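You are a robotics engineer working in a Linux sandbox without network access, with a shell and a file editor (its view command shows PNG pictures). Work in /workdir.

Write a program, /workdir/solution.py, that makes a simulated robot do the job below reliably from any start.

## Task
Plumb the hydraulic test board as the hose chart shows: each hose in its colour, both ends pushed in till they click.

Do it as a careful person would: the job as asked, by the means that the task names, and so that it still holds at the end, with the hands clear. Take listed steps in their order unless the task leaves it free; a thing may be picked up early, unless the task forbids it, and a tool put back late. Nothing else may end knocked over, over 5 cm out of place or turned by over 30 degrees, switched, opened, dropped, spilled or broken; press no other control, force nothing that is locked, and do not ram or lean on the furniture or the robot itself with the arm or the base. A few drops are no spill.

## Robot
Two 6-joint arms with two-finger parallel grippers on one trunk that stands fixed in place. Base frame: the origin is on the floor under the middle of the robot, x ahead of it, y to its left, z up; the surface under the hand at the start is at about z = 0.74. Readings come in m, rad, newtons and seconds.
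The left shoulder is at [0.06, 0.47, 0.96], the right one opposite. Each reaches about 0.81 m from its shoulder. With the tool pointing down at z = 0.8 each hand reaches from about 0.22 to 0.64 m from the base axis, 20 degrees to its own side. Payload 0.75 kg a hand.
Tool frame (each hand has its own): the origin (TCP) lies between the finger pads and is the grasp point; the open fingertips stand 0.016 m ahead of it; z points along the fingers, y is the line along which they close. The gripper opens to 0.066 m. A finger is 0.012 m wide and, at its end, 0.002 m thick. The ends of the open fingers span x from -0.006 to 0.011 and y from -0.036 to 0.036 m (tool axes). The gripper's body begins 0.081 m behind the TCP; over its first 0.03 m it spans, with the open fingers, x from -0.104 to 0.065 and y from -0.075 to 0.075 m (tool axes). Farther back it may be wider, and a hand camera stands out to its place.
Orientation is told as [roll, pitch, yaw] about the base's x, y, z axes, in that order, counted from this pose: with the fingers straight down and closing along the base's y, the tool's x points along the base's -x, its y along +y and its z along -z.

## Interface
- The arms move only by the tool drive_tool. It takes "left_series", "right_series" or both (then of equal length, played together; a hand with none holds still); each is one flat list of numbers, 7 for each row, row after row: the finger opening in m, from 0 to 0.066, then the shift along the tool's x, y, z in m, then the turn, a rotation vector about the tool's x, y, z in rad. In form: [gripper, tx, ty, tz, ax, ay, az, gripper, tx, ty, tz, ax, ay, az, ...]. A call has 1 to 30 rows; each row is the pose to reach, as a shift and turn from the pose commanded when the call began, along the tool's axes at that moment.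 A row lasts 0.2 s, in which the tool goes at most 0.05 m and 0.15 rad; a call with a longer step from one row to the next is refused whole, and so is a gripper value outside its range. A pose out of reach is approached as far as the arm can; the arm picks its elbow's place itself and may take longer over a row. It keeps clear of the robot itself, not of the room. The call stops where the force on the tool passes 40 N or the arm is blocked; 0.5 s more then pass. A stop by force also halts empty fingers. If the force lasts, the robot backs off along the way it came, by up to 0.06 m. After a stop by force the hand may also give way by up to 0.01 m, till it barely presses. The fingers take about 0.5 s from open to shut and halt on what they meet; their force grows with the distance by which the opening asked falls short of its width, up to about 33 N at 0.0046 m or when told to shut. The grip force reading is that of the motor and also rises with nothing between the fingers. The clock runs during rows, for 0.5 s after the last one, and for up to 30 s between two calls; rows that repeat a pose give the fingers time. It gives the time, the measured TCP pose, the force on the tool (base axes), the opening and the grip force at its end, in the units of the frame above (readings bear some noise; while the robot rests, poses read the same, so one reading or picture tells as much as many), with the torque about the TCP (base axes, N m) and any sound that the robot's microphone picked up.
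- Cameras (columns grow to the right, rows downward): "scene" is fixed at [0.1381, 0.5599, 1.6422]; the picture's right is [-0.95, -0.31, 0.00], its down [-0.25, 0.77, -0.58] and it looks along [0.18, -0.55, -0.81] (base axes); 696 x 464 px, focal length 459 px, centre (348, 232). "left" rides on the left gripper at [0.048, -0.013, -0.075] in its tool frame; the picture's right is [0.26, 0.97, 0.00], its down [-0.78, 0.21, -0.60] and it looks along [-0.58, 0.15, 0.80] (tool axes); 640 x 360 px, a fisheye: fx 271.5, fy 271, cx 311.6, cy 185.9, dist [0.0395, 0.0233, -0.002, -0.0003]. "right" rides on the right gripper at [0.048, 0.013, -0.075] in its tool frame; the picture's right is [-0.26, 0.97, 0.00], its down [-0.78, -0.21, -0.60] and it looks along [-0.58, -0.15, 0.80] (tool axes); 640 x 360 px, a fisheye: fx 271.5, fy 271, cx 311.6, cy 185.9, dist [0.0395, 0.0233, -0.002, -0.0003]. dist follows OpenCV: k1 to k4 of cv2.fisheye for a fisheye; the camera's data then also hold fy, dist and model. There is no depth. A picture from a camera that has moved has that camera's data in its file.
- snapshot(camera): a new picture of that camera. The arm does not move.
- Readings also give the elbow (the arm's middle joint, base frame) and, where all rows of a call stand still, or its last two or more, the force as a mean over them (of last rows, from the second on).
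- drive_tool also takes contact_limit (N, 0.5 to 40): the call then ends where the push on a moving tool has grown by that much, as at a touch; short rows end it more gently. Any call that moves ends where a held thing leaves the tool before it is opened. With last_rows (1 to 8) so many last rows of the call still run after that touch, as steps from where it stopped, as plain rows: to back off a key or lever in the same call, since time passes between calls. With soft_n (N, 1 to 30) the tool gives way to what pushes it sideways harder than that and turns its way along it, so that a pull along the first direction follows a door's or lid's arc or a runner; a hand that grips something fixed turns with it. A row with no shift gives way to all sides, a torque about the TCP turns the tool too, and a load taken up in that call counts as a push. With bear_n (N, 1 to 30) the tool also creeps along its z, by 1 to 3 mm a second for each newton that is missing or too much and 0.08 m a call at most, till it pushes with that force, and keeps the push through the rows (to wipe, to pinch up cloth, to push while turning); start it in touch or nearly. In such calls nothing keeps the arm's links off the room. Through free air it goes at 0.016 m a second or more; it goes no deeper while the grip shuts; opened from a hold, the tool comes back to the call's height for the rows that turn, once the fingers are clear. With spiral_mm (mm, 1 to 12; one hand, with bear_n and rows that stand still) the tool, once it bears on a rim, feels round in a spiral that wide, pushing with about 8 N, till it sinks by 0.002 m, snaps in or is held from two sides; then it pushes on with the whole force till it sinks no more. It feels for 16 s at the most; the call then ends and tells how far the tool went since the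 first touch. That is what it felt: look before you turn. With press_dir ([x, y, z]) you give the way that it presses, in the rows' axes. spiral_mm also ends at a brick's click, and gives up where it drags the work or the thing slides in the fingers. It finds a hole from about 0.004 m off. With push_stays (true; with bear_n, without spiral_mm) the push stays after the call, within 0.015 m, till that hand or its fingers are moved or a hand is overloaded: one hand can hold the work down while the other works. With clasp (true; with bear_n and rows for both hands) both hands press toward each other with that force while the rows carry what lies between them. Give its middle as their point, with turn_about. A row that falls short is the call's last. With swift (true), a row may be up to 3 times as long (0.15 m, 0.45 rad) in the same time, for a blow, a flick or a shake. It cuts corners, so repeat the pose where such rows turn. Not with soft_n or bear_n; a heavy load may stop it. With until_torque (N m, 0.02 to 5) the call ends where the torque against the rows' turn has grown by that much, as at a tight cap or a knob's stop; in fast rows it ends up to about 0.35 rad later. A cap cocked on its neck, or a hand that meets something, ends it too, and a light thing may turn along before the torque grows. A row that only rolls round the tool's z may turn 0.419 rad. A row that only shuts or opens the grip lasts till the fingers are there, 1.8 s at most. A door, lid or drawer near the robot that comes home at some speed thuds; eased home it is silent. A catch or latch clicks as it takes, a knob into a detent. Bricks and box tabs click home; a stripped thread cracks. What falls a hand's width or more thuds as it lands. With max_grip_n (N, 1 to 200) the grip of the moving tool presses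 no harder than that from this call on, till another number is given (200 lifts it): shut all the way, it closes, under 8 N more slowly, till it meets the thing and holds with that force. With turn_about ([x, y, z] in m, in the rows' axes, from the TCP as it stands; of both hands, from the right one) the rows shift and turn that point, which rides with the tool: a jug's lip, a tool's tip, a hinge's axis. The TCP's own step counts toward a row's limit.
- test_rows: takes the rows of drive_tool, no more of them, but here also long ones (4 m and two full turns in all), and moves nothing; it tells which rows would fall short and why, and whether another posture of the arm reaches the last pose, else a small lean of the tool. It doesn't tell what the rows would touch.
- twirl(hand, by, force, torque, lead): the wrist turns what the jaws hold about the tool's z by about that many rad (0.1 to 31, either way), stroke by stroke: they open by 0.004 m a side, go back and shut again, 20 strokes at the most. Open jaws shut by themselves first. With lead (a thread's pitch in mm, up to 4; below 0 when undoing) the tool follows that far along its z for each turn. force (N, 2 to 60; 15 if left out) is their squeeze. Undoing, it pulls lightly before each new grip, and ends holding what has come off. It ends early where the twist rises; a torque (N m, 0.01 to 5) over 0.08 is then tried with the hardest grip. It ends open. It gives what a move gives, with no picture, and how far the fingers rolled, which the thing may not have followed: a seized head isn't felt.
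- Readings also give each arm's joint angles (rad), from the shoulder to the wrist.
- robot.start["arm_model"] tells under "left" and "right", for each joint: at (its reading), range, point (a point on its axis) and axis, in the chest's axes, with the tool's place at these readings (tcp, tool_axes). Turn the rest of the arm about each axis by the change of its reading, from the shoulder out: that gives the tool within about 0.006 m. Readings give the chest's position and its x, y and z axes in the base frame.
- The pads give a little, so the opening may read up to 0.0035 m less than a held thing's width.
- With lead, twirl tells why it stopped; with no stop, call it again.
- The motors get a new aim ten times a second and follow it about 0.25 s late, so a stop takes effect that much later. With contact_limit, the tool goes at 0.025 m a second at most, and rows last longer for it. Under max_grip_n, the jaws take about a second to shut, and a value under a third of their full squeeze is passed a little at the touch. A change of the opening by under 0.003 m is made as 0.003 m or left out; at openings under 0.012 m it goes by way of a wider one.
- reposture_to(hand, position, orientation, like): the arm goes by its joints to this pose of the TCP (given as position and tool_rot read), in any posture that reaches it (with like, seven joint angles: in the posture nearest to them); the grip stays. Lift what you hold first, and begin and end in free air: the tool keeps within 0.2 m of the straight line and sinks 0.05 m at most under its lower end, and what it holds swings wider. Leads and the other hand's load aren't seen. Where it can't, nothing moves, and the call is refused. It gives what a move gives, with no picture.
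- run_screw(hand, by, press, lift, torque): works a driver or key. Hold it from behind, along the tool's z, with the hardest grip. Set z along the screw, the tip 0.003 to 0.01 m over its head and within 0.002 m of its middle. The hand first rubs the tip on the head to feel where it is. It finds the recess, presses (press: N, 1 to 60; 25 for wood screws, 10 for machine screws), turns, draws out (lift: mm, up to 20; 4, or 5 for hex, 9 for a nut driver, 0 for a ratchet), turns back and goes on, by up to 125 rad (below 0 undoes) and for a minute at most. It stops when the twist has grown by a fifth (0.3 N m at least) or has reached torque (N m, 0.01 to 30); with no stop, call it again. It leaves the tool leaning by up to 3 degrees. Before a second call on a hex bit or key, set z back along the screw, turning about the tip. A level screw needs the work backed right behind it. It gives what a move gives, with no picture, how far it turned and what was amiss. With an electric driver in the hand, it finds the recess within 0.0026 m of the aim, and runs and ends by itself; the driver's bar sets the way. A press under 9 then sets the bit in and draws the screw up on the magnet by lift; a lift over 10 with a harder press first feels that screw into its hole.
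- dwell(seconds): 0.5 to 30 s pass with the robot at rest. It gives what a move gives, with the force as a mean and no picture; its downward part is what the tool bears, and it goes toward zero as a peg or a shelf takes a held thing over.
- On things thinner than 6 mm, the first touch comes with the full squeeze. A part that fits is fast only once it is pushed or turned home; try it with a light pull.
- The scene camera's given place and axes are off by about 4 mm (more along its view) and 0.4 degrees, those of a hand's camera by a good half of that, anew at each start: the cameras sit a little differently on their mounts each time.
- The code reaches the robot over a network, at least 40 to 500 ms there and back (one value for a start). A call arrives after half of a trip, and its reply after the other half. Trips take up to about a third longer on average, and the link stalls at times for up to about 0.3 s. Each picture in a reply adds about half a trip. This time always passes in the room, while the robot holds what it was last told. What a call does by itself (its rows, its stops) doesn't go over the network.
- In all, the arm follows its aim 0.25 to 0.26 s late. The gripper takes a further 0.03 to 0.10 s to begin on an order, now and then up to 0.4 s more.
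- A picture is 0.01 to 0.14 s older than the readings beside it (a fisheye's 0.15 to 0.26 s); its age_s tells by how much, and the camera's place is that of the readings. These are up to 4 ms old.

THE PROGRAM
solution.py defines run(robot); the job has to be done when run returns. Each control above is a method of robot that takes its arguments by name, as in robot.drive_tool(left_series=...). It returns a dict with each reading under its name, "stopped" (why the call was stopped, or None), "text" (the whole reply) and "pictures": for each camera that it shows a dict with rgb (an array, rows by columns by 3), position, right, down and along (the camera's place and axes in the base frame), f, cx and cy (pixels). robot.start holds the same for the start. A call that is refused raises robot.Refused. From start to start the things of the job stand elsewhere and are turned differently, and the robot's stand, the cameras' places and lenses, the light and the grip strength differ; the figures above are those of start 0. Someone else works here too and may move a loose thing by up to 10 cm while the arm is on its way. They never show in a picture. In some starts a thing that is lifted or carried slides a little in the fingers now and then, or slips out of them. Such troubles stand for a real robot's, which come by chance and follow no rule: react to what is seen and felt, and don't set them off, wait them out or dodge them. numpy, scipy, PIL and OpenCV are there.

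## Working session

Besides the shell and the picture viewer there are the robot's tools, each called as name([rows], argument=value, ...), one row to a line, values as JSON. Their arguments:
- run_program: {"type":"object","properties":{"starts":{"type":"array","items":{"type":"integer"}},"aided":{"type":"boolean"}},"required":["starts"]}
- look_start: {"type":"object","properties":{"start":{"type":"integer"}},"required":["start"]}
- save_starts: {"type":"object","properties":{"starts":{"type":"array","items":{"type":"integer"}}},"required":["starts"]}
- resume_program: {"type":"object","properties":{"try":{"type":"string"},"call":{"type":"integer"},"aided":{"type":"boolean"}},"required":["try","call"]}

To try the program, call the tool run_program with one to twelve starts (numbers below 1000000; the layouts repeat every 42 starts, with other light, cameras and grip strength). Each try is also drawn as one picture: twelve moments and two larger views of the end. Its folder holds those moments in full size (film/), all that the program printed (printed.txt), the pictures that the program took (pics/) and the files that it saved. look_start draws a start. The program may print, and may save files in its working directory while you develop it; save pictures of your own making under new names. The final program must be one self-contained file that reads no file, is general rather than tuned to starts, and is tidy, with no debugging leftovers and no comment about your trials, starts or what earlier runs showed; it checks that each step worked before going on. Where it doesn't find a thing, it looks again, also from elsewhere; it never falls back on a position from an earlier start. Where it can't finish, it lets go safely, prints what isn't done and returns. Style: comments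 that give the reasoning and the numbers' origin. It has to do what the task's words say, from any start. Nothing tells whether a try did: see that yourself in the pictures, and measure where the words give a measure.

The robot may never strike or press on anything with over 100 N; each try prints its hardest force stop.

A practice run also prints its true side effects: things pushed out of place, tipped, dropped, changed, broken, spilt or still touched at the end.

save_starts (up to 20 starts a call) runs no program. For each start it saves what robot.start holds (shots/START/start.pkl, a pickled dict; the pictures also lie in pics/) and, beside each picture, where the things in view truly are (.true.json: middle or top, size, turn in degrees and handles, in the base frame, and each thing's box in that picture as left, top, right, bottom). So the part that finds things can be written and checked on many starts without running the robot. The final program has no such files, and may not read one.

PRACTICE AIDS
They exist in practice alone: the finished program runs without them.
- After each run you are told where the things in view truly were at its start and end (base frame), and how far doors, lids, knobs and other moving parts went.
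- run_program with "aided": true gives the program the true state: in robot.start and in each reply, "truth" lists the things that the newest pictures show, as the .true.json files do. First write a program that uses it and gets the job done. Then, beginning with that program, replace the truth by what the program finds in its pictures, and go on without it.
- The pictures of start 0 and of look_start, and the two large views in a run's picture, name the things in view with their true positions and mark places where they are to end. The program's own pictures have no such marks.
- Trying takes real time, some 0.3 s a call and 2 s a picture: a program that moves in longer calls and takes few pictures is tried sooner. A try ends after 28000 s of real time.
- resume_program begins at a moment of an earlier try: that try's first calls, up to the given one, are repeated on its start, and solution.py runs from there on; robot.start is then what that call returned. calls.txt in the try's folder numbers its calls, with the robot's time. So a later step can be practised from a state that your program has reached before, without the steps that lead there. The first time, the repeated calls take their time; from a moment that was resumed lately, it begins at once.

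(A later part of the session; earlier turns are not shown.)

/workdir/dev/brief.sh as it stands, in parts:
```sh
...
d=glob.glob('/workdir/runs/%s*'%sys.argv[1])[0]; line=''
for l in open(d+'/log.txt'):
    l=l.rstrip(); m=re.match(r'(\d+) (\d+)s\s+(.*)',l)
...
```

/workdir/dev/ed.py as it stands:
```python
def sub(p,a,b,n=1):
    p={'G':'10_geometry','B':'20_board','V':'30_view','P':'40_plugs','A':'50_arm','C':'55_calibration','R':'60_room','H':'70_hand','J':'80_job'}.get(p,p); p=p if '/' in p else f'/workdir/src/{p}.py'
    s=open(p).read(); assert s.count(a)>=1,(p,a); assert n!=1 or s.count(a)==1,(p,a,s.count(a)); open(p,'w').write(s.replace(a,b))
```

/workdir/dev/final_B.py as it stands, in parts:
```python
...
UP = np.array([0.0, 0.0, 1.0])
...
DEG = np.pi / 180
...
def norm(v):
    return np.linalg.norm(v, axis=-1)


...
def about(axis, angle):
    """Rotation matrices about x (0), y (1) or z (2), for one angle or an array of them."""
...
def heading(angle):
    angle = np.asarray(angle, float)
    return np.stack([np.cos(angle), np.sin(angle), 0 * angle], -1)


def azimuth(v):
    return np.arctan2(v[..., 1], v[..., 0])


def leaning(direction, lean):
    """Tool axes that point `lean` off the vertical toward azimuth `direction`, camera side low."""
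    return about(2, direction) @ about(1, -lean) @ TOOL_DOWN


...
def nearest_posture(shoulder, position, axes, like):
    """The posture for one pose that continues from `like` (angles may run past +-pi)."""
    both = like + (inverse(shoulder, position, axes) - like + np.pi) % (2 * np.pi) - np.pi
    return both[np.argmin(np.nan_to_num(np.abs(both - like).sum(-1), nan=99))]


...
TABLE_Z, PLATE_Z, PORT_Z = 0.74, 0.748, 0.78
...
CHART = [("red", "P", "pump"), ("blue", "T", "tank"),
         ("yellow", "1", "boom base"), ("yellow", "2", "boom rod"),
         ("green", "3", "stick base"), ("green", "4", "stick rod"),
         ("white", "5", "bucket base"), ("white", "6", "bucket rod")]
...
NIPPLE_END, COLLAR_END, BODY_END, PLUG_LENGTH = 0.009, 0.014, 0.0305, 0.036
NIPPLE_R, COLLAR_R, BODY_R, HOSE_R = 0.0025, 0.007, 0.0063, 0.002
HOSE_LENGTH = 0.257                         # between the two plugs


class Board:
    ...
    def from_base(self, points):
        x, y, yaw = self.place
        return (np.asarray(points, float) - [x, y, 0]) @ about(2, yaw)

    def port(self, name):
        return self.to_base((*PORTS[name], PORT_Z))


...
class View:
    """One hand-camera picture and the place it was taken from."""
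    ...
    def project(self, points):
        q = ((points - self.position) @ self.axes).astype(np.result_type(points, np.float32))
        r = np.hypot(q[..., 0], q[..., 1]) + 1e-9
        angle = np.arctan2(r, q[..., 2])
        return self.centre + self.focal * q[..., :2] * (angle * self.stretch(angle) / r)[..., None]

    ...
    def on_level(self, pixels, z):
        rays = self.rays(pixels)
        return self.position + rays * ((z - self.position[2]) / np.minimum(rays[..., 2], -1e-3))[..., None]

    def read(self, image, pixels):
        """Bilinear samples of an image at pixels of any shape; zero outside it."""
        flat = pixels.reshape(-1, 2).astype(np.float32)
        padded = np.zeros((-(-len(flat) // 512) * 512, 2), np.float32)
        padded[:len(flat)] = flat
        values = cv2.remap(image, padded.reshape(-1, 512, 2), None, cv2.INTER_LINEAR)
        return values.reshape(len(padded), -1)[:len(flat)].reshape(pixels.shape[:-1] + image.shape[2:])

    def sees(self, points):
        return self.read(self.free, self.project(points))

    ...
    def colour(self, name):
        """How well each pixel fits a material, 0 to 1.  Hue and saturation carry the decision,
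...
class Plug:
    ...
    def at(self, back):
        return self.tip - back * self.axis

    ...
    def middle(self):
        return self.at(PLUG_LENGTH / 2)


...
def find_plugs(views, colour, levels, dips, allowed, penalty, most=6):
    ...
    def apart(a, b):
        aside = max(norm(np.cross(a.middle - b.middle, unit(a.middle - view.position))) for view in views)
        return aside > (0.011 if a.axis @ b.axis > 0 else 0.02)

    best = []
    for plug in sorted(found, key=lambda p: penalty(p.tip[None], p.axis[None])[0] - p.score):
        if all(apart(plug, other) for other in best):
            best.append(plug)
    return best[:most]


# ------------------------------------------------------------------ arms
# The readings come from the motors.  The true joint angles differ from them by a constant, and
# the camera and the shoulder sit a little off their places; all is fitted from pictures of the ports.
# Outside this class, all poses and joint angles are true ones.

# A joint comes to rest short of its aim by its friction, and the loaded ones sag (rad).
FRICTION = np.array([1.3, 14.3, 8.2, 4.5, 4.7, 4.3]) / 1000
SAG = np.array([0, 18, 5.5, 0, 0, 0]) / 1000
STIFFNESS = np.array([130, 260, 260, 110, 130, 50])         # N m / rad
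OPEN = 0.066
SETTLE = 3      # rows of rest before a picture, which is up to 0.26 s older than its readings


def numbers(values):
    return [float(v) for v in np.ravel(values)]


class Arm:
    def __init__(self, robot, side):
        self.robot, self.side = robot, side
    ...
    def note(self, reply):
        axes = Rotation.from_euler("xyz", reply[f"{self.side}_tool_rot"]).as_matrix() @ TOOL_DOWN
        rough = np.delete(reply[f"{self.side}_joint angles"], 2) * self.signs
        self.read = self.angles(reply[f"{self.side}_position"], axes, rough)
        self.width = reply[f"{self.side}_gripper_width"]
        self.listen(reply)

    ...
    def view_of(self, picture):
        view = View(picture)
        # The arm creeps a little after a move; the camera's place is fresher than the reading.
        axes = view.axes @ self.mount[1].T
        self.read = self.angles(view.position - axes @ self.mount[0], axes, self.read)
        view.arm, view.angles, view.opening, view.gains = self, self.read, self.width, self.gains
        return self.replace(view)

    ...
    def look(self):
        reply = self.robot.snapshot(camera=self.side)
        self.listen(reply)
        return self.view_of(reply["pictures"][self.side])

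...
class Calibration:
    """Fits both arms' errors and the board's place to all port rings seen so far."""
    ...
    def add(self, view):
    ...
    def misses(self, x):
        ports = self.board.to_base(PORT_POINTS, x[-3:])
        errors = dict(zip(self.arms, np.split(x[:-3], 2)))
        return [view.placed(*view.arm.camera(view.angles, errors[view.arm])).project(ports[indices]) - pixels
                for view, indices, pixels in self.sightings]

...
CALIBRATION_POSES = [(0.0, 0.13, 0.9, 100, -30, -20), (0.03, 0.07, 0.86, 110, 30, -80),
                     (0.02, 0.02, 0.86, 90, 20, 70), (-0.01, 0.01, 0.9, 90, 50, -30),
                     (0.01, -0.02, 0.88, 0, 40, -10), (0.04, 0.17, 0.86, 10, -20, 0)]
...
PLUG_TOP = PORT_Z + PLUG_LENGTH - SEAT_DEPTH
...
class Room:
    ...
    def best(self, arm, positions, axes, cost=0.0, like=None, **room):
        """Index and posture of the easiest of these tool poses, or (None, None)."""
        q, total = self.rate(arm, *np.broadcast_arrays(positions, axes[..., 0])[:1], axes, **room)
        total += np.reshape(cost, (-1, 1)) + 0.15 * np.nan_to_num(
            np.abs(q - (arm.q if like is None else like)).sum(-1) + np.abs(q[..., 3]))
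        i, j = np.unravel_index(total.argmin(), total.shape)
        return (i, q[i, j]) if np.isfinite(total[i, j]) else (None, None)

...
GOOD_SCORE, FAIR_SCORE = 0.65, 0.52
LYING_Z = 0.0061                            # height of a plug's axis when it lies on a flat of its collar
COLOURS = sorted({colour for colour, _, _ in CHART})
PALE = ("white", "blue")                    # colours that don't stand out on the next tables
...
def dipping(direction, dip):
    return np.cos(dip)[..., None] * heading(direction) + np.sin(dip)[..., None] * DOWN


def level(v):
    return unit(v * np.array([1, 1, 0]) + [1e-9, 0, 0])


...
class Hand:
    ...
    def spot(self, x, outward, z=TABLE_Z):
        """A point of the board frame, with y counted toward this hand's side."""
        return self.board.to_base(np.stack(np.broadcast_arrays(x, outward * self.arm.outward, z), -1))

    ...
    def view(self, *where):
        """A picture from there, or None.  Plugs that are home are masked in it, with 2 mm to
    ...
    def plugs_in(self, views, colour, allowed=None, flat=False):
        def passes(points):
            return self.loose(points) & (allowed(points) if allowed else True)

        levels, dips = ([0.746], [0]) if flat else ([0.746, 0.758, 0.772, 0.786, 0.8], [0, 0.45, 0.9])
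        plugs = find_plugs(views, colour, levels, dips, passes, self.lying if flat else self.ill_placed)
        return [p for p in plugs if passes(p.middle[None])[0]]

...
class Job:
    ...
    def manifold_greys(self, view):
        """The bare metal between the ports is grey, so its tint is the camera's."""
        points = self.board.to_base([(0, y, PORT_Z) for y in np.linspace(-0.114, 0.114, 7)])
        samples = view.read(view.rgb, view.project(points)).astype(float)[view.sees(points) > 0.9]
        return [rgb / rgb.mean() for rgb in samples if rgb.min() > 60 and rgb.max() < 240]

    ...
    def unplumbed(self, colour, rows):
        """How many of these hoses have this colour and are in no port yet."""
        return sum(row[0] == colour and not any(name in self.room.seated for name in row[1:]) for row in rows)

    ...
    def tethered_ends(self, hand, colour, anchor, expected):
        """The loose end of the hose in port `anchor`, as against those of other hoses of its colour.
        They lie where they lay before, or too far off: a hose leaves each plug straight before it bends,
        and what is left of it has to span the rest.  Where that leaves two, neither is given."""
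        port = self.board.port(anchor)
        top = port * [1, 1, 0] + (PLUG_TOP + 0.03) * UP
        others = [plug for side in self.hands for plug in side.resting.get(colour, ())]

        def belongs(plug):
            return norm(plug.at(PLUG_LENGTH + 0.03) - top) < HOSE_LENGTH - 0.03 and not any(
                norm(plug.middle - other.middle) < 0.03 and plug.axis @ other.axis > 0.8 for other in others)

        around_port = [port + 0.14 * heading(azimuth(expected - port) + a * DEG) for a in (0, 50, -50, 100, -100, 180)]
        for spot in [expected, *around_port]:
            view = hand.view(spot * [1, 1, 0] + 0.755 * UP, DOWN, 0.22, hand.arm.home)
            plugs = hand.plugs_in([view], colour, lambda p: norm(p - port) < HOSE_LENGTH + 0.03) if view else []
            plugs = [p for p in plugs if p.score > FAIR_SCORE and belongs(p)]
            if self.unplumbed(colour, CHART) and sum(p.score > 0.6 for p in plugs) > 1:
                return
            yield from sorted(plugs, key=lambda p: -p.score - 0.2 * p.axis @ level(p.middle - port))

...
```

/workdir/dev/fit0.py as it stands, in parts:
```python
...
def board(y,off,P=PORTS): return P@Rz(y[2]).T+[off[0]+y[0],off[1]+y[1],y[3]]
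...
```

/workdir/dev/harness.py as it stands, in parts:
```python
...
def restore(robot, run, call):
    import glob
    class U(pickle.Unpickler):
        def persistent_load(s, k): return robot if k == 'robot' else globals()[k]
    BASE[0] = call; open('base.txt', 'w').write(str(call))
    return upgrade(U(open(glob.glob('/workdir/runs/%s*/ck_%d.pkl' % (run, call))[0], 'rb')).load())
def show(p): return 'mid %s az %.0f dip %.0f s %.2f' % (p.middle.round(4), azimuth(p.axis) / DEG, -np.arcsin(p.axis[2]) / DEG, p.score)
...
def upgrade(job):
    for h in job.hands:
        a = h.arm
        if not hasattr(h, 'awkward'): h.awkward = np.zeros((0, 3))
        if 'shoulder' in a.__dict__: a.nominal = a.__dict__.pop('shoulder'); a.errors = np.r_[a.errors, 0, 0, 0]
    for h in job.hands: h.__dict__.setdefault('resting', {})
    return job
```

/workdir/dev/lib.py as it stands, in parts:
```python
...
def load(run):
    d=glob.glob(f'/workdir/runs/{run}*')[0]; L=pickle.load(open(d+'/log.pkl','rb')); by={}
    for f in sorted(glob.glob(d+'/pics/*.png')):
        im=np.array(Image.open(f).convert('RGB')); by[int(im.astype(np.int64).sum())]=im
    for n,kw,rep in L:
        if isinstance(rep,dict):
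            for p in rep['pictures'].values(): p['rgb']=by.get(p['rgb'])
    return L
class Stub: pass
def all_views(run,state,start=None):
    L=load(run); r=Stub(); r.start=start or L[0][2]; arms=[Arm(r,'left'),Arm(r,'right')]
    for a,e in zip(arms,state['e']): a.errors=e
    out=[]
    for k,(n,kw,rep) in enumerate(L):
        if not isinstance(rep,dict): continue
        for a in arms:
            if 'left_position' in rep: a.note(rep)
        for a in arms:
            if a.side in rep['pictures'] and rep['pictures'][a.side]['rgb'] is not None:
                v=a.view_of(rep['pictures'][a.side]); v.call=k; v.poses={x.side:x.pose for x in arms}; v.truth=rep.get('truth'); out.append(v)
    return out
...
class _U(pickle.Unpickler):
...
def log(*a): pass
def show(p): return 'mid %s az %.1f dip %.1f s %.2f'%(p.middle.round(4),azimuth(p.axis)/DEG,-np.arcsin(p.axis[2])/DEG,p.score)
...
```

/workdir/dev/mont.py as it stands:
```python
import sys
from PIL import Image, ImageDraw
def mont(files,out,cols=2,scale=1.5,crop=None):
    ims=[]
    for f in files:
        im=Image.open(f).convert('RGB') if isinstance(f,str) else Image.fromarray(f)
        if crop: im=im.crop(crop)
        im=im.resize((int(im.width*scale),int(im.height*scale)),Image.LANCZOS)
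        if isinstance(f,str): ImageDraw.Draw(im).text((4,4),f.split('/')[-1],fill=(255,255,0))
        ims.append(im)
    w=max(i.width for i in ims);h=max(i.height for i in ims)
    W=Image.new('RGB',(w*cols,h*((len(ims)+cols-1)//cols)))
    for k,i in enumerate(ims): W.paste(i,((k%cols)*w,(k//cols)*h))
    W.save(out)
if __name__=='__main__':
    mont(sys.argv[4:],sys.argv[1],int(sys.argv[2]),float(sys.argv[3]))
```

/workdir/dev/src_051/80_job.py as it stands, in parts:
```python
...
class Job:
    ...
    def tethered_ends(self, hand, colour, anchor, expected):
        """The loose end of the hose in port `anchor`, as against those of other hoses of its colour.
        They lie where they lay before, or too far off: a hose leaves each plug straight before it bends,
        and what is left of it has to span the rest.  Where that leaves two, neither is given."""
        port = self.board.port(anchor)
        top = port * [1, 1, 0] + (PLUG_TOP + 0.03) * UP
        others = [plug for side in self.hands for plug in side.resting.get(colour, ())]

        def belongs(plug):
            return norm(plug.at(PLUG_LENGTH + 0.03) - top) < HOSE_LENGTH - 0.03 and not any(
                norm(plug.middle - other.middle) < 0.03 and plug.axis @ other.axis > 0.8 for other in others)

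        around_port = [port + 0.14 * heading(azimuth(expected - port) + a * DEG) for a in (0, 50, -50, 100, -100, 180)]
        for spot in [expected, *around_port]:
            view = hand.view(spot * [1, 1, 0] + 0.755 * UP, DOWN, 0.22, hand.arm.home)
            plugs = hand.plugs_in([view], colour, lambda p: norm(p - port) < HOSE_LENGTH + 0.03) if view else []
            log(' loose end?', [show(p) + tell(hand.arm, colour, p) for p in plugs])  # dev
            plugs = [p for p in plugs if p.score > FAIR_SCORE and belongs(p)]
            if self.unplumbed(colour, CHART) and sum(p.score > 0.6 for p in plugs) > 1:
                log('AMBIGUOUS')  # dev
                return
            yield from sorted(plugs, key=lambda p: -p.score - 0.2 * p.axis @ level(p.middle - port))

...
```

```bash
cd /workdir/dev; cat > ds_loose.py <<'EOF'
from lib import *
import re, json
D=[]
for d in sorted(glob.glob('/workdir/runs/04[149]_*')+glob.glob('/workdir/runs/050_*')):
    run=d.split('/')[-1]; L=pickle.load(open(d+'/log.pkl','rb'))
    files=[f for f in sorted(glob.glob(d+'/pics/*.png'),key=lambda f:int(f.split('/')[-1].split('_')[0])) if not f.split('/')[-1].startswith('000')]
    snaps=[k for k,(n,kw,rep) in enumerate(L) if n=='snapshot']
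    # call counter in the log skips refused calls
    idx=[k for k,(n,kw,rep) in enumerate(L) if isinstance(rep,dict)]
    if len(files)!=len(snaps): print('skip',run,len(files),len(snaps)); continue
    job=_U(open(d+'/ck_%d.pkl'%min(int(f.split('ck_')[1][:-4]) for f in glob.glob(d+'/ck_*')),'rb')).load() if False else upgrade(_U(open(d+'/ck_%d.pkl'%min(int(f.split('ck_')[1][:-4]) for f in glob.glob(d+'/ck_*')),'rb')).load())
    lines=open(d+'/log.txt').read().split('\n'); cur=None
    for i,l in enumerate(lines):
        m=re.search(r'== plug (\w+) (.*) anchor (.*)',l)
        if m: cur=m.groups()
        if 'loose end?' in l:
            k=idx[int(l.split()[0])]
            if L[k][0]!='snapshot': continue
            side=L[k][1]['camera']; arm=job.hands[side=='right'].arm
            prev=next(L[j][2] for j in range(k-1,-1,-1) if isinstance(L[j][2],dict) and side+'_position' in L[j][2])
            arm.note(prev); p=dict(L[k][2]['pictures'][side]); im=np.array(Image.open(files[snaps.index(k)]).convert('RGB'))
            assert int(im.astype(np.int64).sum())==p['rgb']; p['rgb']=im
            v=arm.view_of(p); v.arm=None
            c=[]
            for mm in re.finditer(r'mid \[([^\]]*)\] az (\S+) dip (\S+) s (\d\.\d\d)',l):
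                mid=np.array(mm[1].split(),float); ax=dipping(np.array(float(mm[2])*DEG),np.array(float(mm[3])*DEG)); c.append((mid+ax*PLUG_LENGTH/2,ax,float(mm[4])))
            nxt=next((x for x in lines[i:] if ' picked ' in x or '== ' in x),'')
            mm=re.search(r'picked mid \[([^\]]*)\]',nxt); picked=np.array(mm[1].split(),float) if mm else None
            D.append(dict(run=run,call=k,view=v.__dict__,colour=cur[0],anchor=cur[2],place=job.board.place,cands=c,picked=picked))
print(len(D))
# the unaided runs: calibrate from their pictures
for s,calls in ((23,(826,828)),(27,(702,704,754))):
    d=f'/workdir/runs/051_start{s}/pics/'; r=Stub(); r.start=pickle.load(open(f'/workdir/shots/{s}/start.pkl','rb'))
    def pic(f): p=json.load(open(f[:-3]+'json')); p['rgb']=np.array(Image.open(f).convert('RGB')); return p
    job=Job(r); arms=[h.arm for h in job.hands]; cal=Calibration(arms,job.board)
    for a in arms: cal.add(a.view_of(r.start['pictures'][a.side]))
    files=[f for f in sorted(glob.glob(d+'*.png'),key=lambda f:int(f.split('/')[-1].split('_')[0])) if not f.split('/')[-1].startswith('000')]
    for h in job.hands:
        a=h.arm; a.read=a.home-a.errors[:6]; greys=[]
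        for (x,y,z,inward,lean,roll),f in zip(CALIBRATION_POSES,[f for f in files if a.side in f]):
            axes=leaning(-a.outward*inward*DEG,lean*DEG)@about(2,a.outward*roll*DEG)
            _,q=job.room.best(a,h.spot(x,y,z)[None],axes[None]); a.read=q-a.errors[:6]
            v=a.view_of(pic(f))
            if cal.add(v): greys+=job.manifold_greys(v)
        a.gains=1/np.median(greys,0)
    print(s,job.board.place,np.array([np.sqrt((m**2).mean()) for m in cal.misses(np.r_[arms[0].errors,arms[1].errors,job.board.place])]).round(2))
    h=job.hands[1]; a=h.arm; job.room.seated={n:c for c,*ns in CHART[:6] for n in ns}; job.room.seated['5']='white'
    for k in calls:
        p=pic(d+f'{k}_right.png'); v0=View(p); axes=v0.axes@a.mount[1].T
        a.read=nearest_posture(a.nominal,v0.position-axes@a.mount[0],axes,a.home); a.width=0.066
        h.face=lambda *w: True; a.look=lambda: a.view_of(p); v=h.view(); port=job.board.port('5')
        plugs=h.plugs_in([v],'white',lambda q: norm(q-port)<HOSE_LENGTH+0.03)
        top=port*[1,1,0]+(PLUG_TOP+0.03)*UP
        for pl in plugs: print(s,k,show(pl),'span %.3f'%norm(pl.at(PLUG_LENGTH+0.03)-top),'align %.2f'%(pl.axis@level(pl.middle-port)))
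        v.arm=None; v.maps={}
        true=max([pl for pl in plugs if pl.score>0.5],key=lambda pl:pl.middle[0] if pl.middle[1]<-0.2 else -1)
        D.append(dict(run=f'051_{s}',call=k,view=v.__dict__,colour='white',anchor='5',place=job.board.place,cands=[(pl.tip,pl.axis,pl.score) for pl in plugs],picked=true.middle))
pickle.dump(D,open('/tmp/ds_loose.pkl','wb'))
EOF
time python3 ds_loose.py
```

```text
Traceback (most recent call last):
  File "/workdir/dev/ds_loose.py", line 11, in <module>
    job=_U(open(d+'/ck_%d.pkl'%min(int(f.split('ck_')[1][:-4]) for f in glob.glob(d+'/ck_*')),'rb')).load() if False else upgrade(_U(open(d+'/ck_%d.pkl'%min(int(f.split('ck_')[1][:-4]) for f in glob.glob(d+'/ck_*')),'rb')).load())
                                                                                                                                  ^^
NameError: name '_U' is not defined

real	0m1.148s
user	0m0.768s
sys	0m0.147s
```

```bash
cd /workdir/dev; sed -i "s/^from lib import \*/exec(open('lib.py').read())/" ds_loose.py; time python3 ds_loose.py
```

```text
359
23 [ 0.2977  0.0107 -0.0138] [0.2  0.22 0.21 0.22 0.33 0.22 0.15 0.14 0.17 0.15 0.16 0.17 0.11]
23 826 mid [ 0.273  -0.2946  0.7492] az -137.5 dip -0.2 s 0.69 span 0.199 align 0.75
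23 826 mid [ 0.3325 -0.2771  0.7525] az -96.1 dip 9.3 s 0.61 span 0.170 align 0.95
23 826 mid [ 0.3885 -0.1311  0.7976] az 121.4 dip 49.3 s 0.36 span 0.131 align -0.56
23 828 mid [ 0.2731 -0.2943  0.7499] az -138.0 dip -1.2 s 0.70 span 0.199 align 0.75
23 828 mid [ 0.3324 -0.2769  0.7528] az -96.5 dip 11.0 s 0.60 span 0.169 align 0.94
27 [0.2985 0.0194 0.0168] [0.22 0.06 0.22 0.27 0.14 0.31 0.22 0.37 0.15 0.19 0.17 0.17 0.16 0.18]
27 702 mid [ 0.272  -0.2795  0.7532] az -130.6 dip -10.9 s 0.81 span 0.192 align 0.83
27 702 mid [ 0.321  -0.2565  0.7518] az -119.0 dip 3.1 s 0.73 span 0.168 align 0.81
27 704 mid [ 0.2721 -0.2789  0.7553] az -130.8 dip -8.5 s 0.82 span 0.189 align 0.83
27 704 mid [ 0.3207 -0.2562  0.752 ] az -119.3 dip 2.6 s 0.74 span 0.167 align 0.81
27 754 mid [ 0.2722 -0.2793  0.7509] az -130.3 dip -5.7 s 0.80 span 0.190 align 0.84
27 754 mid [ 0.3467 -0.269   0.7517] az -108.8 dip 10.7 s 0.72 span 0.178 align 0.83
real	0m28.067s
user	0m20.342s
sys	0m2.548s
```

```bash
cd /workdir/dev; cat > tr1.py <<'EOF'
exec(open('lib.py').read())
D=pickle.load(open('/tmp/ds_loose.pkl','rb'))
def follow_hose(view, colour, plug, length=0.12, step=0.006, stiff=2.5):
    def fit(points):
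        return view.read(view.colour(colour), view.project(points))
    turns = np.arange(-4, 5) * 10 * DEG
    paths = view.on_level(view.project(plug.at(PLUG_LENGTH)), TABLE_Z + LYING_Z)[None, None]
    start = view.on_level(view.project(plug.middle), TABLE_Z + LYING_Z)
    directions, values = azimuth(paths[0] - start), np.zeros(1)
    for _ in range(round(length / step)):
        directions = directions[:, None] + turns
        points, aside = paths[:, -1:] + step * heading(directions), 0.006 * heading(directions + np.pi / 2)
        ridge = fit(points) - np.maximum(fit(points + aside), fit(points - aside)) * 0.7
        free = view.sees(points)
        values = values[:, None] + free * ridge + (1 - free) * 0.4 - stiff * turns ** 2
        i, j = np.unravel_index(np.argsort(-values, None)[:200], values.shape)
        paths, directions, values = np.concatenate([paths[i], points[i, j, None]], 1), directions[i, j], values[i, j]
    return paths[0], values[0]
R=[]; ims=[]
for d in D:
    v=View.__new__(View); v.__dict__=d['view']; b=Board(); b.place=d['place']; port=b.port(d['anchor']); top=port*[1,1,0]+(PLUG_TOP+0.03)*UP
    for tip,ax,s in d['cands']:
        p=Plug(tip,ax,s)
        if s<=FAIR_SCORE: continue
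        old=norm(p.at(PLUG_LENGTH+0.03)-top)<HOSE_LENGTH-0.03
        true=d['picked'] is not None and norm((p.middle-d['picked'])[:2])<0.015
        t=time.time(); path,val=follow_hose(v,d['colour'],p); t=time.time()-t
        need=(norm((path-port)[:,:2])+0.006*np.arange(len(path)))
        R.append((true,old,d['run'],d['call'],d['colour'],d['anchor'],s,need[-1],val,abs(b.from_base(p.middle)[1]),v,path,port,p))
    v.maps={}
print(t)
T=np.array([r[7] for r in R if r[0]]); print('true',len(T),np.percentile(T,[0,5,50,95,99,100]))
for r in sorted([r for r in R if r[0]],key=lambda r:-r[7])[:14]: print('T',r[1:6],np.round(r[6:10],3))
F=[r for r in R if not r[0]]; print('others',len(F),'pass old span',sum(r[1] for r in F))
for r in sorted([r for r in F if r[1]],key=lambda r:r[7])[:70]: print('F',r[1:6],np.round(r[6:10],3))
def draw(r):
    v,path,port=r[10:13]; im=v.rgb.copy()
    for q in v.project(path): cv2.circle(im,tuple(np.round(q).astype(int)),1,(255,0,255),-1)
    cv2.circle(im,tuple(np.round(v.project(port)).astype(int)),4,(0,255,255),1); cv2.putText(im,'%s %d %s %.3f'%(r[2],r[3],r[0],r[7]),(60,350),0,0.6,(255,0,255),2); return im
mont([draw(r) for r in sorted([r for r in R if r[0]],key=lambda r:-r[7])[:6]]+[draw(r) for r in sorted([r for r in F if r[1] and r[9]>0.18],key=lambda r:r[7])[:6]],'/workdir/v/tr1.png',3,0.85)
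EOF
time python3 tr1.py
```

```text
0.011323928833007812
true 325 [0.125  0.1407 0.206  0.2513 0.394  0.4358]
T (np.True_, '041_start47', 307, 'green', '3') [0.54  0.436 7.777 0.135]
T (np.True_, '041_start47', 329, 'green', '3') [0.55  0.43  7.124 0.148]
T (np.True_, '041_start47', 292, 'green', '3') [0.67  0.398 1.977 0.141]
T (np.True_, '041_start47', 319, 'green', '3') [0.62  0.397 1.109 0.141]
T (np.True_, '041_start47', 317, 'green', '3') [0.53  0.384 2.17  0.138]
T (np.True_, '044_start102', 345, 'yellow', '1') [0.67  0.374 0.434 0.173]
T (np.True_, '049_start137', 383, 'yellow', '1') [0.7   0.316 9.106 0.088]
T (np.True_, '044_start89', 759, 'white', '6') [0.72  0.301 8.    0.262]
T (np.True_, '044_start89', 844, 'white', '6') [0.78  0.295 8.    0.276]
T (np.True_, '044_start89', 802, 'white', '6') [0.75  0.293 8.    0.284]
T (np.True_, '044_start89', 866, 'white', '6') [0.77  0.287 8.6   0.282]
T (np.True_, '044_start88', 253, 'yellow', '2') [ 0.72   0.269 13.427  0.168]
T (np.True_, '044_start90', 588, 'green', '4') [ 0.71   0.266 13.646  0.226]
T (np.True_, '044_start89', 884, 'white', '6') [ 0.75   0.256 11.6    0.311]
others 123 pass old span 89
F (np.True_, '044_start88', 253, 'yellow', '2') [ 0.59   0.13  15.013  0.099]
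F (np.True_, '044_start95', 365, 'yellow', '1') [0.54  0.142 8.524 0.044]
F (np.True_, '044_start95', 382, 'yellow', '1') [ 0.65   0.148 14.344  0.015]
F (np.True_, '041_start57', 241, 'yellow', '2') [0.54  0.15  7.834 0.02 ]
F (np.True_, '050_start138', 314, 'yellow', '2') [0.53  0.152 7.911 0.046]
F (np.True_, '050_start73', 637, 'white', '5') [0.62  0.174 7.2   0.012]
F (np.True_, '050_start79', 648, 'white', '5') [ 0.53   0.175 19.794  0.007]
F (np.True_, '050_start74', 654, 'white', '5') [0.57  0.179 7.651 0.013]
F (np.True_, '044_start86', 315, 'yellow', '1') [0.53  0.18  8.    0.019]
F (np.True_, '041_start47', 191, 'green', '3') [ 0.73   0.182 10.303  0.145]
F (np.True_, '049_start137', 782, 'white', '5') [0.55  0.186 6.534 0.048]
F (np.True_, '044_start89', 383, 'yellow', '1') [ 0.54   0.189 17.84   0.016]
F (np.True_, '044_start89', 383, 'yellow', '1') [ 0.54   0.19  12.802  0.02 ]
F (np.True_, '041_start47', 197, 'green', '3') [ 0.71   0.193 19.705  0.146]
F (np.True_, '041_start47', 216, 'green', '3') [ 0.72   0.195 19.766  0.146]
F (np.True_, '041_start47', 214, 'green', '3') [ 0.7    0.197 10.975  0.145]
F (np.True_, '041_start46', 349, 'yellow', '2') [ 0.62   0.203 13.869  0.02 ]
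F (np.True_, '050_start73', 585, 'green', '4') [ 0.55   0.203 19.286  0.01 ]
F (np.True_, '041_start47', 226, 'green', '3') [ 0.57   0.203 19.452  0.149]
F (np.True_, '041_start47', 212, 'green', '3') [ 0.61   0.204 19.448  0.149]
F (np.True_, '050_start73', 693, 'white', '6') [0.56  0.204 7.648 0.035]
F (np.True_, '041_start47', 222, 'green', '3') [ 0.55   0.209 16.191  0.149]
F (np.True_, '041_start47', 208, 'green', '3') [ 0.57   0.21  16.996  0.148]
F (np.True_, '041_start43', 302, 'yellow', '2') [ 0.58   0.215 15.162  0.05 ]
F (np.True_, '050_start72', 270, 'yellow', '2') [ 0.53   0.216 19.405  0.068]
F (np.True_, '044_start89', 844, 'white', '6') [ 0.54   0.217 14.364  0.008]
F (np.True_, '044_start89', 866, 'white', '6') [ 0.54   0.219 13.976  0.008]
F (np.True_, '044_start95', 400, 'yellow', '1') [0.56  0.22  7.836 0.044]
F (np.True_, '044_start88', 253, 'yellow', '2') [0.53  0.221 9.879 0.069]
F (np.True_, '050_start79', 708, 'white', '6') [0.59  0.222 5.019 0.025]
F (np.True_, '044_start95', 733, 'green', '3') [ 0.54   0.224 17.666  0.061]
F (np.True_, '050_start135', 282, 'yellow', '2') [ 0.58   0.227 12.697  0.05 ]
F (np.True_, '044_start95', 433, 'yellow', '1') [ 0.54   0.227 13.185  0.056]
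F (np.True_, '044_start95', 431, 'yellow', '1') [0.56  0.23  5.875 0.036]
F (np.True_, '049_start137', 840, 'white', '6') [ 0.54   0.233 13.378  0.026]
F (np.True_, '044_start89', 884, 'white', '6') [0.54  0.236 6.559 0.151]
F (np.True_, '044_start95', 433, 'yellow', '1') [0.63  0.242 8.456 0.03 ]
F (np.True_, '044_start95', 382, 'yellow', '1') [0.62  0.244 6.873 0.029]
F (np.True_, '050_start77', 347, 'yellow', '1') [ 0.67   0.257 14.19   0.001]
F (np.True_, '049_start127', 332, 'yellow', '1') [0.63  0.259 5.398 0.057]
F (np.True_, '044_start85', 255, 'yellow', '2') [0.54  0.274 0.247 0.053]
F (np.True_, '049_start127', 279, 'yellow', '2') [ 0.55   0.275 13.08   0.053]
F (np.True_, '050_start77', 347, 'yellow', '1') [ 0.54   0.276 11.004  0.037]
F (np.True_, '041_start47', 290, 'green', '3') [0.56  0.285 8.    0.214]
F (np.True_, '041_start47', 214, 'green', '3') [0.56  0.29  8.    0.214]
F (np.True_, '044_start89', 383, 'yellow', '1') [0.53  0.291 8.776 0.03 ]
F (np.True_, '041_start47', 319, 'green', '3') [0.62  0.292 8.    0.216]
F (np.True_, '041_start47', 216, 'green', '3') [0.65  0.293 8.    0.218]
F (np.True_, '041_start47', 292, 'green', '3') [0.65  0.293 8.    0.217]
F (np.True_, '044_start89', 678, 'white', '5') [ 0.75   0.298 18.059  0.262]
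F (np.True_, '041_start47', 197, 'green', '3') [0.64  0.298 8.    0.217]
F (np.True_, '041_start47', 191, 'green', '3') [0.56  0.298 8.    0.212]
F (np.True_, '041_start42', 300, 'yellow', '1') [0.54  0.3   0.881 0.055]
F (np.True_, '044_start95', 382, 'yellow', '1') [0.64  0.304 8.661 0.033]
F (np.True_, '050_start78', 675, 'white', '6') [0.61  0.312 5.825 0.038]
F (np.True_, '041_start47', 303, 'green', '3') [ 0.68   0.318 15.796  0.219]
F (np.True_, '041_start47', 208, 'green', '3') [ 0.67   0.318 15.388  0.219]
F (np.True_, '041_start47', 325, 'green', '3') [ 0.7    0.318 16.592  0.219]
F (np.True_, '041_start47', 222, 'green', '3') [ 0.69   0.319 16.162  0.219]
F (np.True_, '041_start47', 307, 'green', '3') [ 0.72   0.32  19.915  0.216]
F (np.True_, '041_start47', 226, 'green', '3') [ 0.78   0.32  19.909  0.217]
F (np.True_, '041_start47', 329, 'green', '3') [ 0.76   0.321 19.806  0.217]
F (np.True_, '041_start47', 212, 'green', '3') [ 0.73   0.321 19.613  0.217]
F (np.True_, '050_start77', 347, 'yellow', '1') [ 0.61   0.324 11.555  0.015]
F (np.True_, '044_start95', 412, 'yellow', '1') [ 0.54   0.329 10.998  0.053]
F (np.True_, '051_27', 754, 'white', '5') [ 0.803  0.335 17.787  0.298]
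F (np.True_, '051_27', 704, 'white', '5') [ 0.817  0.338 17.991  0.298]
F (np.True_, '051_27', 702, 'white', '5') [ 0.808  0.338 17.991  0.298]
F (np.True_, '044_start95', 400, 'yellow', '1') [ 0.57   0.339 11.963  0.   ]
F (np.True_, '044_start95', 400, 'yellow', '1') [ 0.66   0.341 12.135  0.038]
real	0m13.126s
user	0m11.076s
sys	0m1.464s
```

View /workdir/v/tr1.png

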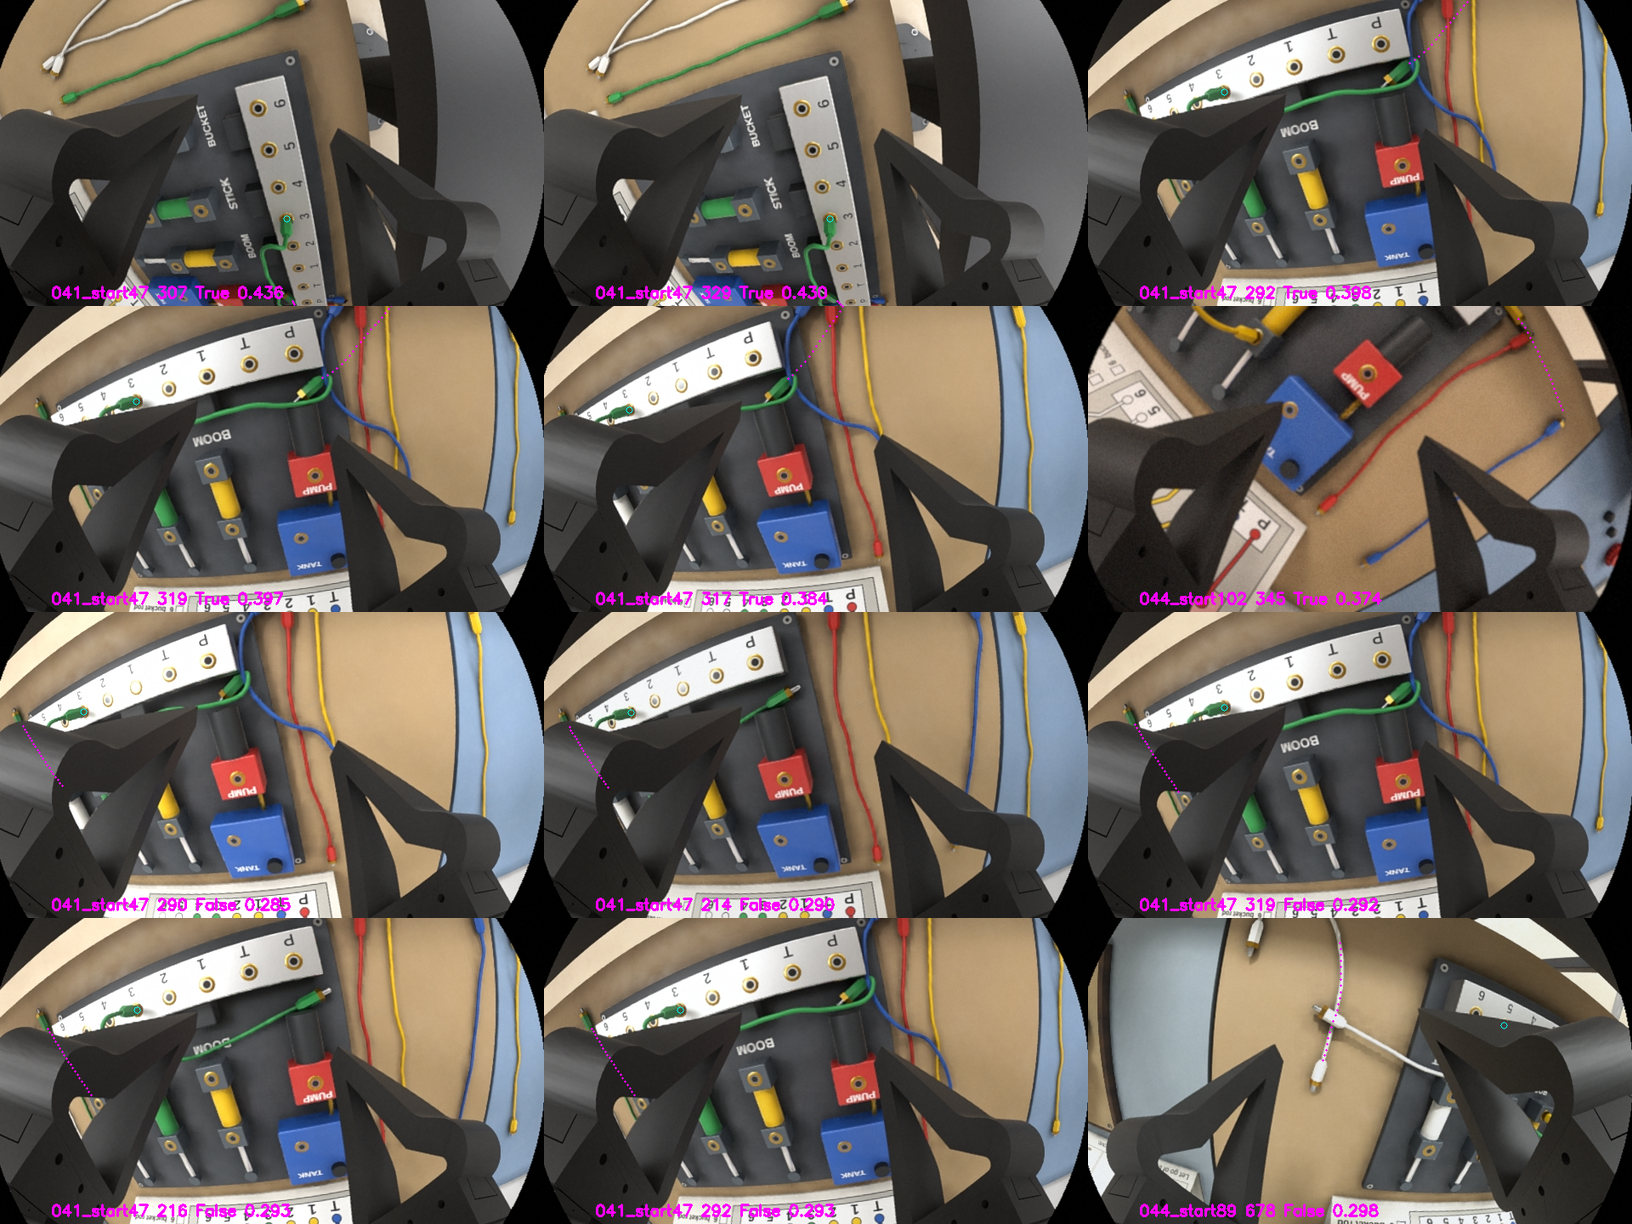

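```bash
cd /workdir/dev && cat > /tmp/e3.py <<'EOF'
import sys; sys.path.insert(0,'/workdir/dev')
from ed import sub
sub('H','''LYING_Z = 0.0061                            # height of a plug's axis when it lies on a flat of its collar
''','')
sub('B','''HOSE_LENGTH = 0.257                         # between the two plugs
''','''HOSE_LENGTH = 0.257                         # between the two plugs
LYING_Z = 0.0061                            # height of a plug's axis when it lies on a flat of its collar
''')
sub('P','''    return best[:most]
''','''    return best[:most]


def follow_hose(view, colour, plug, length):
    """The point that far along the hose behind a plug, as if it lay on the table, and how well the
    way there shows: near 1 for a line of the colour, 0.4 where it is hidden.  A beam search in
    steps of 6 mm; bends cost, so it goes straight on where two hoses cross."""
    def fit(points):
        return view.read(view.colour(colour), view.project(points))

    step, turns = 0.006, np.arange(-4, 5) * 10 * DEG
    middles, points = view.on_level(view.project(np.array([[plug.middle], [plug.at(PLUG_LENGTH)]])), TABLE_Z + LYING_Z)
    directions, values = azimuth(points - middles), np.zeros(1)
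    for _ in range(round(length / step)):
        directions = directions[:, None] + turns
        points, aside = points[:, None] + step * heading(directions), step * heading(directions + np.pi / 2)
        line = fit(points) - 0.7 * np.maximum(fit(points + aside), fit(points - aside))
        values = values[:, None] + 0.4 + view.sees(points) * (line - 0.4) - 2.5 * turns ** 2
        best = np.unravel_index(np.argsort(-values, None)[:200], values.shape)
        points, directions, values = points[best], directions[best], values[best]
    return points[0], values[0] * step / length
''')
sub('J','''        """The loose end of the hose in port `anchor`, as against those of other hoses of its colour.
        They lie where they lay before, or too far off: a hose leaves each plug straight before it bends,
        and what is left of it has to span the rest.  Where that leaves two, neither is given."""
        port = self.board.port(anchor)
''','''        """The loose end of the hose in port `anchor`, as against the ends of a twin of the same colour.
        Those lie where they lay before, or their hose can't reach the port: it leaves each plug straight
        before it bends, and what is left of it has to span the rest.  Where that leaves two, neither is given."""
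        port, twin = self.board.port(anchor), self.unplumbed(colour, CHART)
''')
sub('J','''        around_port = [port''','''        def leads_away(plug):
            # A hose that rises toward the camera looks longer than it is, hence the 0.025 m to spare.
            point, shows = follow_hose(view, colour, plug, 0.12)
            log('  follow %.2f %.3f' % (shows, 0.12 + norm((point - port)[:2])))  # dev
            return shows > 0.55 and 0.12 + norm((point - port)[:2]) > HOSE_LENGTH + 0.025

        around_port = [port''')
sub('J','''            plugs = [p for p in plugs if p.score > FAIR_SCORE and belongs(p)]
            if self.unplumbed(colour, CHART) and sum(p.score > 0.6 for p in plugs) > 1:
''','''            plugs = [p for p in plugs if p.score > FAIR_SCORE and belongs(p) and not (twin and leads_away(p))]
            if twin and sum(map(self.worth_a_look, plugs)) > 1:
''')
EOF
python3 /tmp/e3.py
cat > tr2.py <<'EOF'
exec(open('lib.py').read())
D=pickle.load(open('/tmp/ds_loose.pkl','rb'))
n=0; out=collections.Counter()
for d in D:
    if d['anchor'] not in ('2','3','5'): continue
    v=View.__new__(View); v.__dict__=d['view']
    job=Job.__new__(Job); job.board=Board(); job.board.place=d['place']; job.room=Room(job.board); job.room.seated={d['anchor']:d['colour']}
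    h=Stub(); h.resting={}; h.arm=Stub(); h.arm.home=None; job.hands=[h]; calls=[]
    def view(*a):
        calls.append(1); return v if len(calls)==1 else None
    h.view=view; h.plugs_in=lambda *a:[Plug(*c) for c in d['cands']]; msgs=[]
    log=lambda *a: msgs.append(str(a[0])); tell=lambda *a:''
    got=list(job.tethered_ends(h,d['colour'],d['anchor'],job.board.port(d['anchor'])+[0,0.1,0]))
    istrue=lambda p: d['picked'] is not None and norm((p.middle-d['picked'])[:2])<0.015
    has=any(istrue(Plug(*c)) and c[2]>FAIR_SCORE for c in d['cands'])
    kind='ambiguous' if 'AMBIGUOUS' in msgs else 'none' if not got else 'right' if istrue(got[0]) else 'other first'
    out[kind,has]+=1
    if (kind!='right' or d['run'][:3]=='051') and not d['run']=='041_start47': print(d['run'],d['call'],d['anchor'],kind,has,[(round(c[2],2),job.board.from_base(Plug(*c).middle)[:2].round(2).tolist()) for c in d['cands'] if c[2]>FAIR_SCORE],[m for m in msgs if 'follow' in m])
    v.maps={}
print(out)
EOF
python3 tr2.py
```

```text
041_start46 349 2 ambiguous True [(0.66, [0.02, 0.19]), (0.62, [0.09, -0.02])] ['  follow 0.76 0.245', '  follow 0.69 0.203']
050_start73 637 5 ambiguous True [(0.79, [0.03, -0.26]), (0.62, [-0.01, -0.01])] ['  follow 0.72 0.215', '  follow 0.36 0.174']
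051_23 826 5 right True [(0.69, [-0.02, -0.31]), (0.61, [0.04, -0.29])] ['  follow 0.87 0.349', '  follow 0.97 0.202']
051_23 828 5 right True [(0.7, [-0.02, -0.31]), (0.6, [0.04, -0.29])] ['  follow 0.87 0.353', '  follow 0.94 0.201']
051_27 702 5 right True [(0.81, [-0.03, -0.3]), (0.73, [0.02, -0.28])] ['  follow 0.90 0.338', '  follow 0.90 0.205']
051_27 704 5 right True [(0.82, [-0.03, -0.3]), (0.74, [0.02, -0.28])] ['  follow 0.90 0.338', '  follow 0.87 0.205']
051_27 754 5 right True [(0.8, [-0.03, -0.3]), (0.72, [0.04, -0.29])] ['  follow 0.89 0.335', '  follow 0.90 0.216']
Counter({('right', True): 119, ('none', False): 14, ('other first', False): 5, ('ambiguous', True): 4, ('ambiguous', False): 4})
```

```bash
cd /workdir/dev && cat > /tmp/e4.py <<'EOF'
import sys; sys.path.insert(0,'/workdir/dev')
from ed import sub
sub('J','worth_a_look','credible',n=4)
sub('J','''        """Finished hoses make many doubtful fits, and each close look among them risks a snag."""
''','''        """Whether a fit from afar may be a plug.  Finished hoses make many doubtful fits, and each
        close look among them risks a snag."""
''')
sub('J','''        def leads_away(plug):''','''        def leads_away(view, plug):''')
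sub('J','''twin and leads_away(p))]''','''twin and leads_away(view, p))]''')
EOF
python3 /tmp/e4.py; cd /workdir; python3 dev/final.py | grep -v 'unused local'; diff dev/final_B.py solution.py
export OMP_NUM_THREADS=1 OPENBLAS_NUM_THREADS=1
for pair in "74 76" "72 73" "75 77" "78 79"; do for s in $pair; do (timeout 200 python3 dev/replay_final.py 050_start$s 2>&1 | tail -n 2) & done; wait; done; ls runs | sed 's/.*start//' | sort -n | uniq | tr '\n' ' '
```

```text
unused globals {'_', 'run'}
unused methods {'__init__'} unused attrs set()
unknown attrs set()
1954 lines; longest 125
175a176
> LYING_Z = 0.0061                            # height of a plug's axis when it lies on a flat of its collar
570a572,591
> def follow_hose(view, colour, plug, length):
>     """The point that far along the hose behind a plug, as if it lay on the table, and how well the
>     way there shows: near 1 for a line of the colour, 0.4 where it is hidden.  A beam search in
>     steps of 6 mm; bends cost, so it goes straight on where two hoses cross."""
>     def fit(points):
>         return view.read(view.colour(colour), view.project(points))
> 
>     step, turns = 0.006, np.arange(-4, 5) * 10 * DEG
>     middles, points = view.on_level(view.project(np.array([[plug.middle], [plug.at(PLUG_LENGTH)]])), TABLE_Z + LYING_Z)
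>     directions, values = azimuth(points - middles), np.zeros(1)
>     for _ in range(round(length / step)):
>         directions = directions[:, None] + turns
>         points, aside = points[:, None] + step * heading(directions), step * heading(directions + np.pi / 2)
>         line = fit(points) - 0.7 * np.maximum(fit(points + aside), fit(points - aside))
>         values = values[:, None] + 0.4 + view.sees(points) * (line - 0.4) - 2.5 * turns ** 2
>         best = np.unravel_index(np.argsort(-values, None)[:200], values.shape)
>         points, directions, values = points[best], directions[best], values[best]
>     return points[0], values[0] * step / length
> 
> 
1050d1070
< LYING_Z = 0.0061                            # height of a plug's axis when it lies on a flat of its collar
1722,1723c1742,1744
<     def worth_a_look(self, plug):
<         """Finished hoses make many doubtful fits, and each close look among them risks a snag."""
---
>     def credible(self, plug):
>         """Whether a fit from afar may be a plug.  Finished hoses make many doubtful fits, and each
>         close look among them risks a snag."""
1737c1758
<             yield from filter(self.worth_a_look, plugs)
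---
>             yield from filter(self.credible, plugs)
1740,1743c1761,1764
<         """The loose end of the hose in port `anchor`, as against those of other hoses of its colour.
<         They lie where they lay before, or too far off: a hose leaves each plug straight before it bends,
<         and what is left of it has to span the rest.  Where that leaves two, neither is given."""
<         port = self.board.port(anchor)
---
>         """The loose end of the hose in port `anchor`, as against the ends of a twin of the same colour.
>         Those lie where they lay before, or their hose can't reach the port: it leaves each plug straight
>         before it bends, and what is left of it has to span the rest.  Where that leaves two, neither is given."""
>         port, twin = self.board.port(anchor), self.unplumbed(colour, CHART)
1750a1772,1776
>         def leads_away(view, plug):
>             # A hose that rises toward the camera looks longer than it is, hence the 0.025 m to spare.
>             point, shows = follow_hose(view, colour, plug, 0.12)
>             return shows > 0.55 and 0.12 + norm((point - port)[:2]) > HOSE_LENGTH + 0.025
> 
1755,1756c1781,1782
<             plugs = [p for p in plugs if p.score > FAIR_SCORE and belongs(p)]
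<             if self.unplumbed(colour, CHART) and sum(p.score > 0.6 for p in plugs) > 1:
---
>             plugs = [p for p in plugs if p.score > FAIR_SCORE and belongs(p) and not (twin and leads_away(view, p))]
>             if twin and sum(map(self.credible, plugs)) > 1:
1803c1829
<             yield from filter(self.worth_a_look, plugs)
---
>             yield from filter(self.credible, plugs)
All hoses are in, and each end has clicked.
050_start76 716 716 worst 0 66s
All hoses are in, and each end has clicked.
050_start74 742 742 worst 0 71s
All hoses are in, and each end has clicked.
050_start72 676 676 worst 0 61s
All hoses are in, and each end has clicked.
050_start73 728 728 worst 0 69s
All hoses are in, and each end has clicked.
050_start77 706 706 worst 0 62s
All hoses are in, and each end has clicked.
050_start75 708 708 worst 0 64s
All hoses are in, and each end has clicked.
050_start78 710 710 worst 0 68s
All hoses are in, and each end has clicked.
050_start79 743 743 worst 0 76s
0 1 2 3 4 5 6 7 8 9 10 11 12 13 14 15 16 17 18 19 20 21 22 23 24 25 26 27 28 29 40 41 42 43 44 45 46 47 51 52 53 57 61 72 73 74 75 76 77 78 79 80 81 84 85 86 88 89 90 92 93 95 97 102 103 126 127 131 135 137 138 
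```

```bash
cd /workdir; cp solution.py dev/final_C.py; rm -rf dev/src_052; cp -r src dev/src_052; md5sum solution.py
```

```text
51b957f327193d22b57d95ffefbcbbd2  solution.py
```

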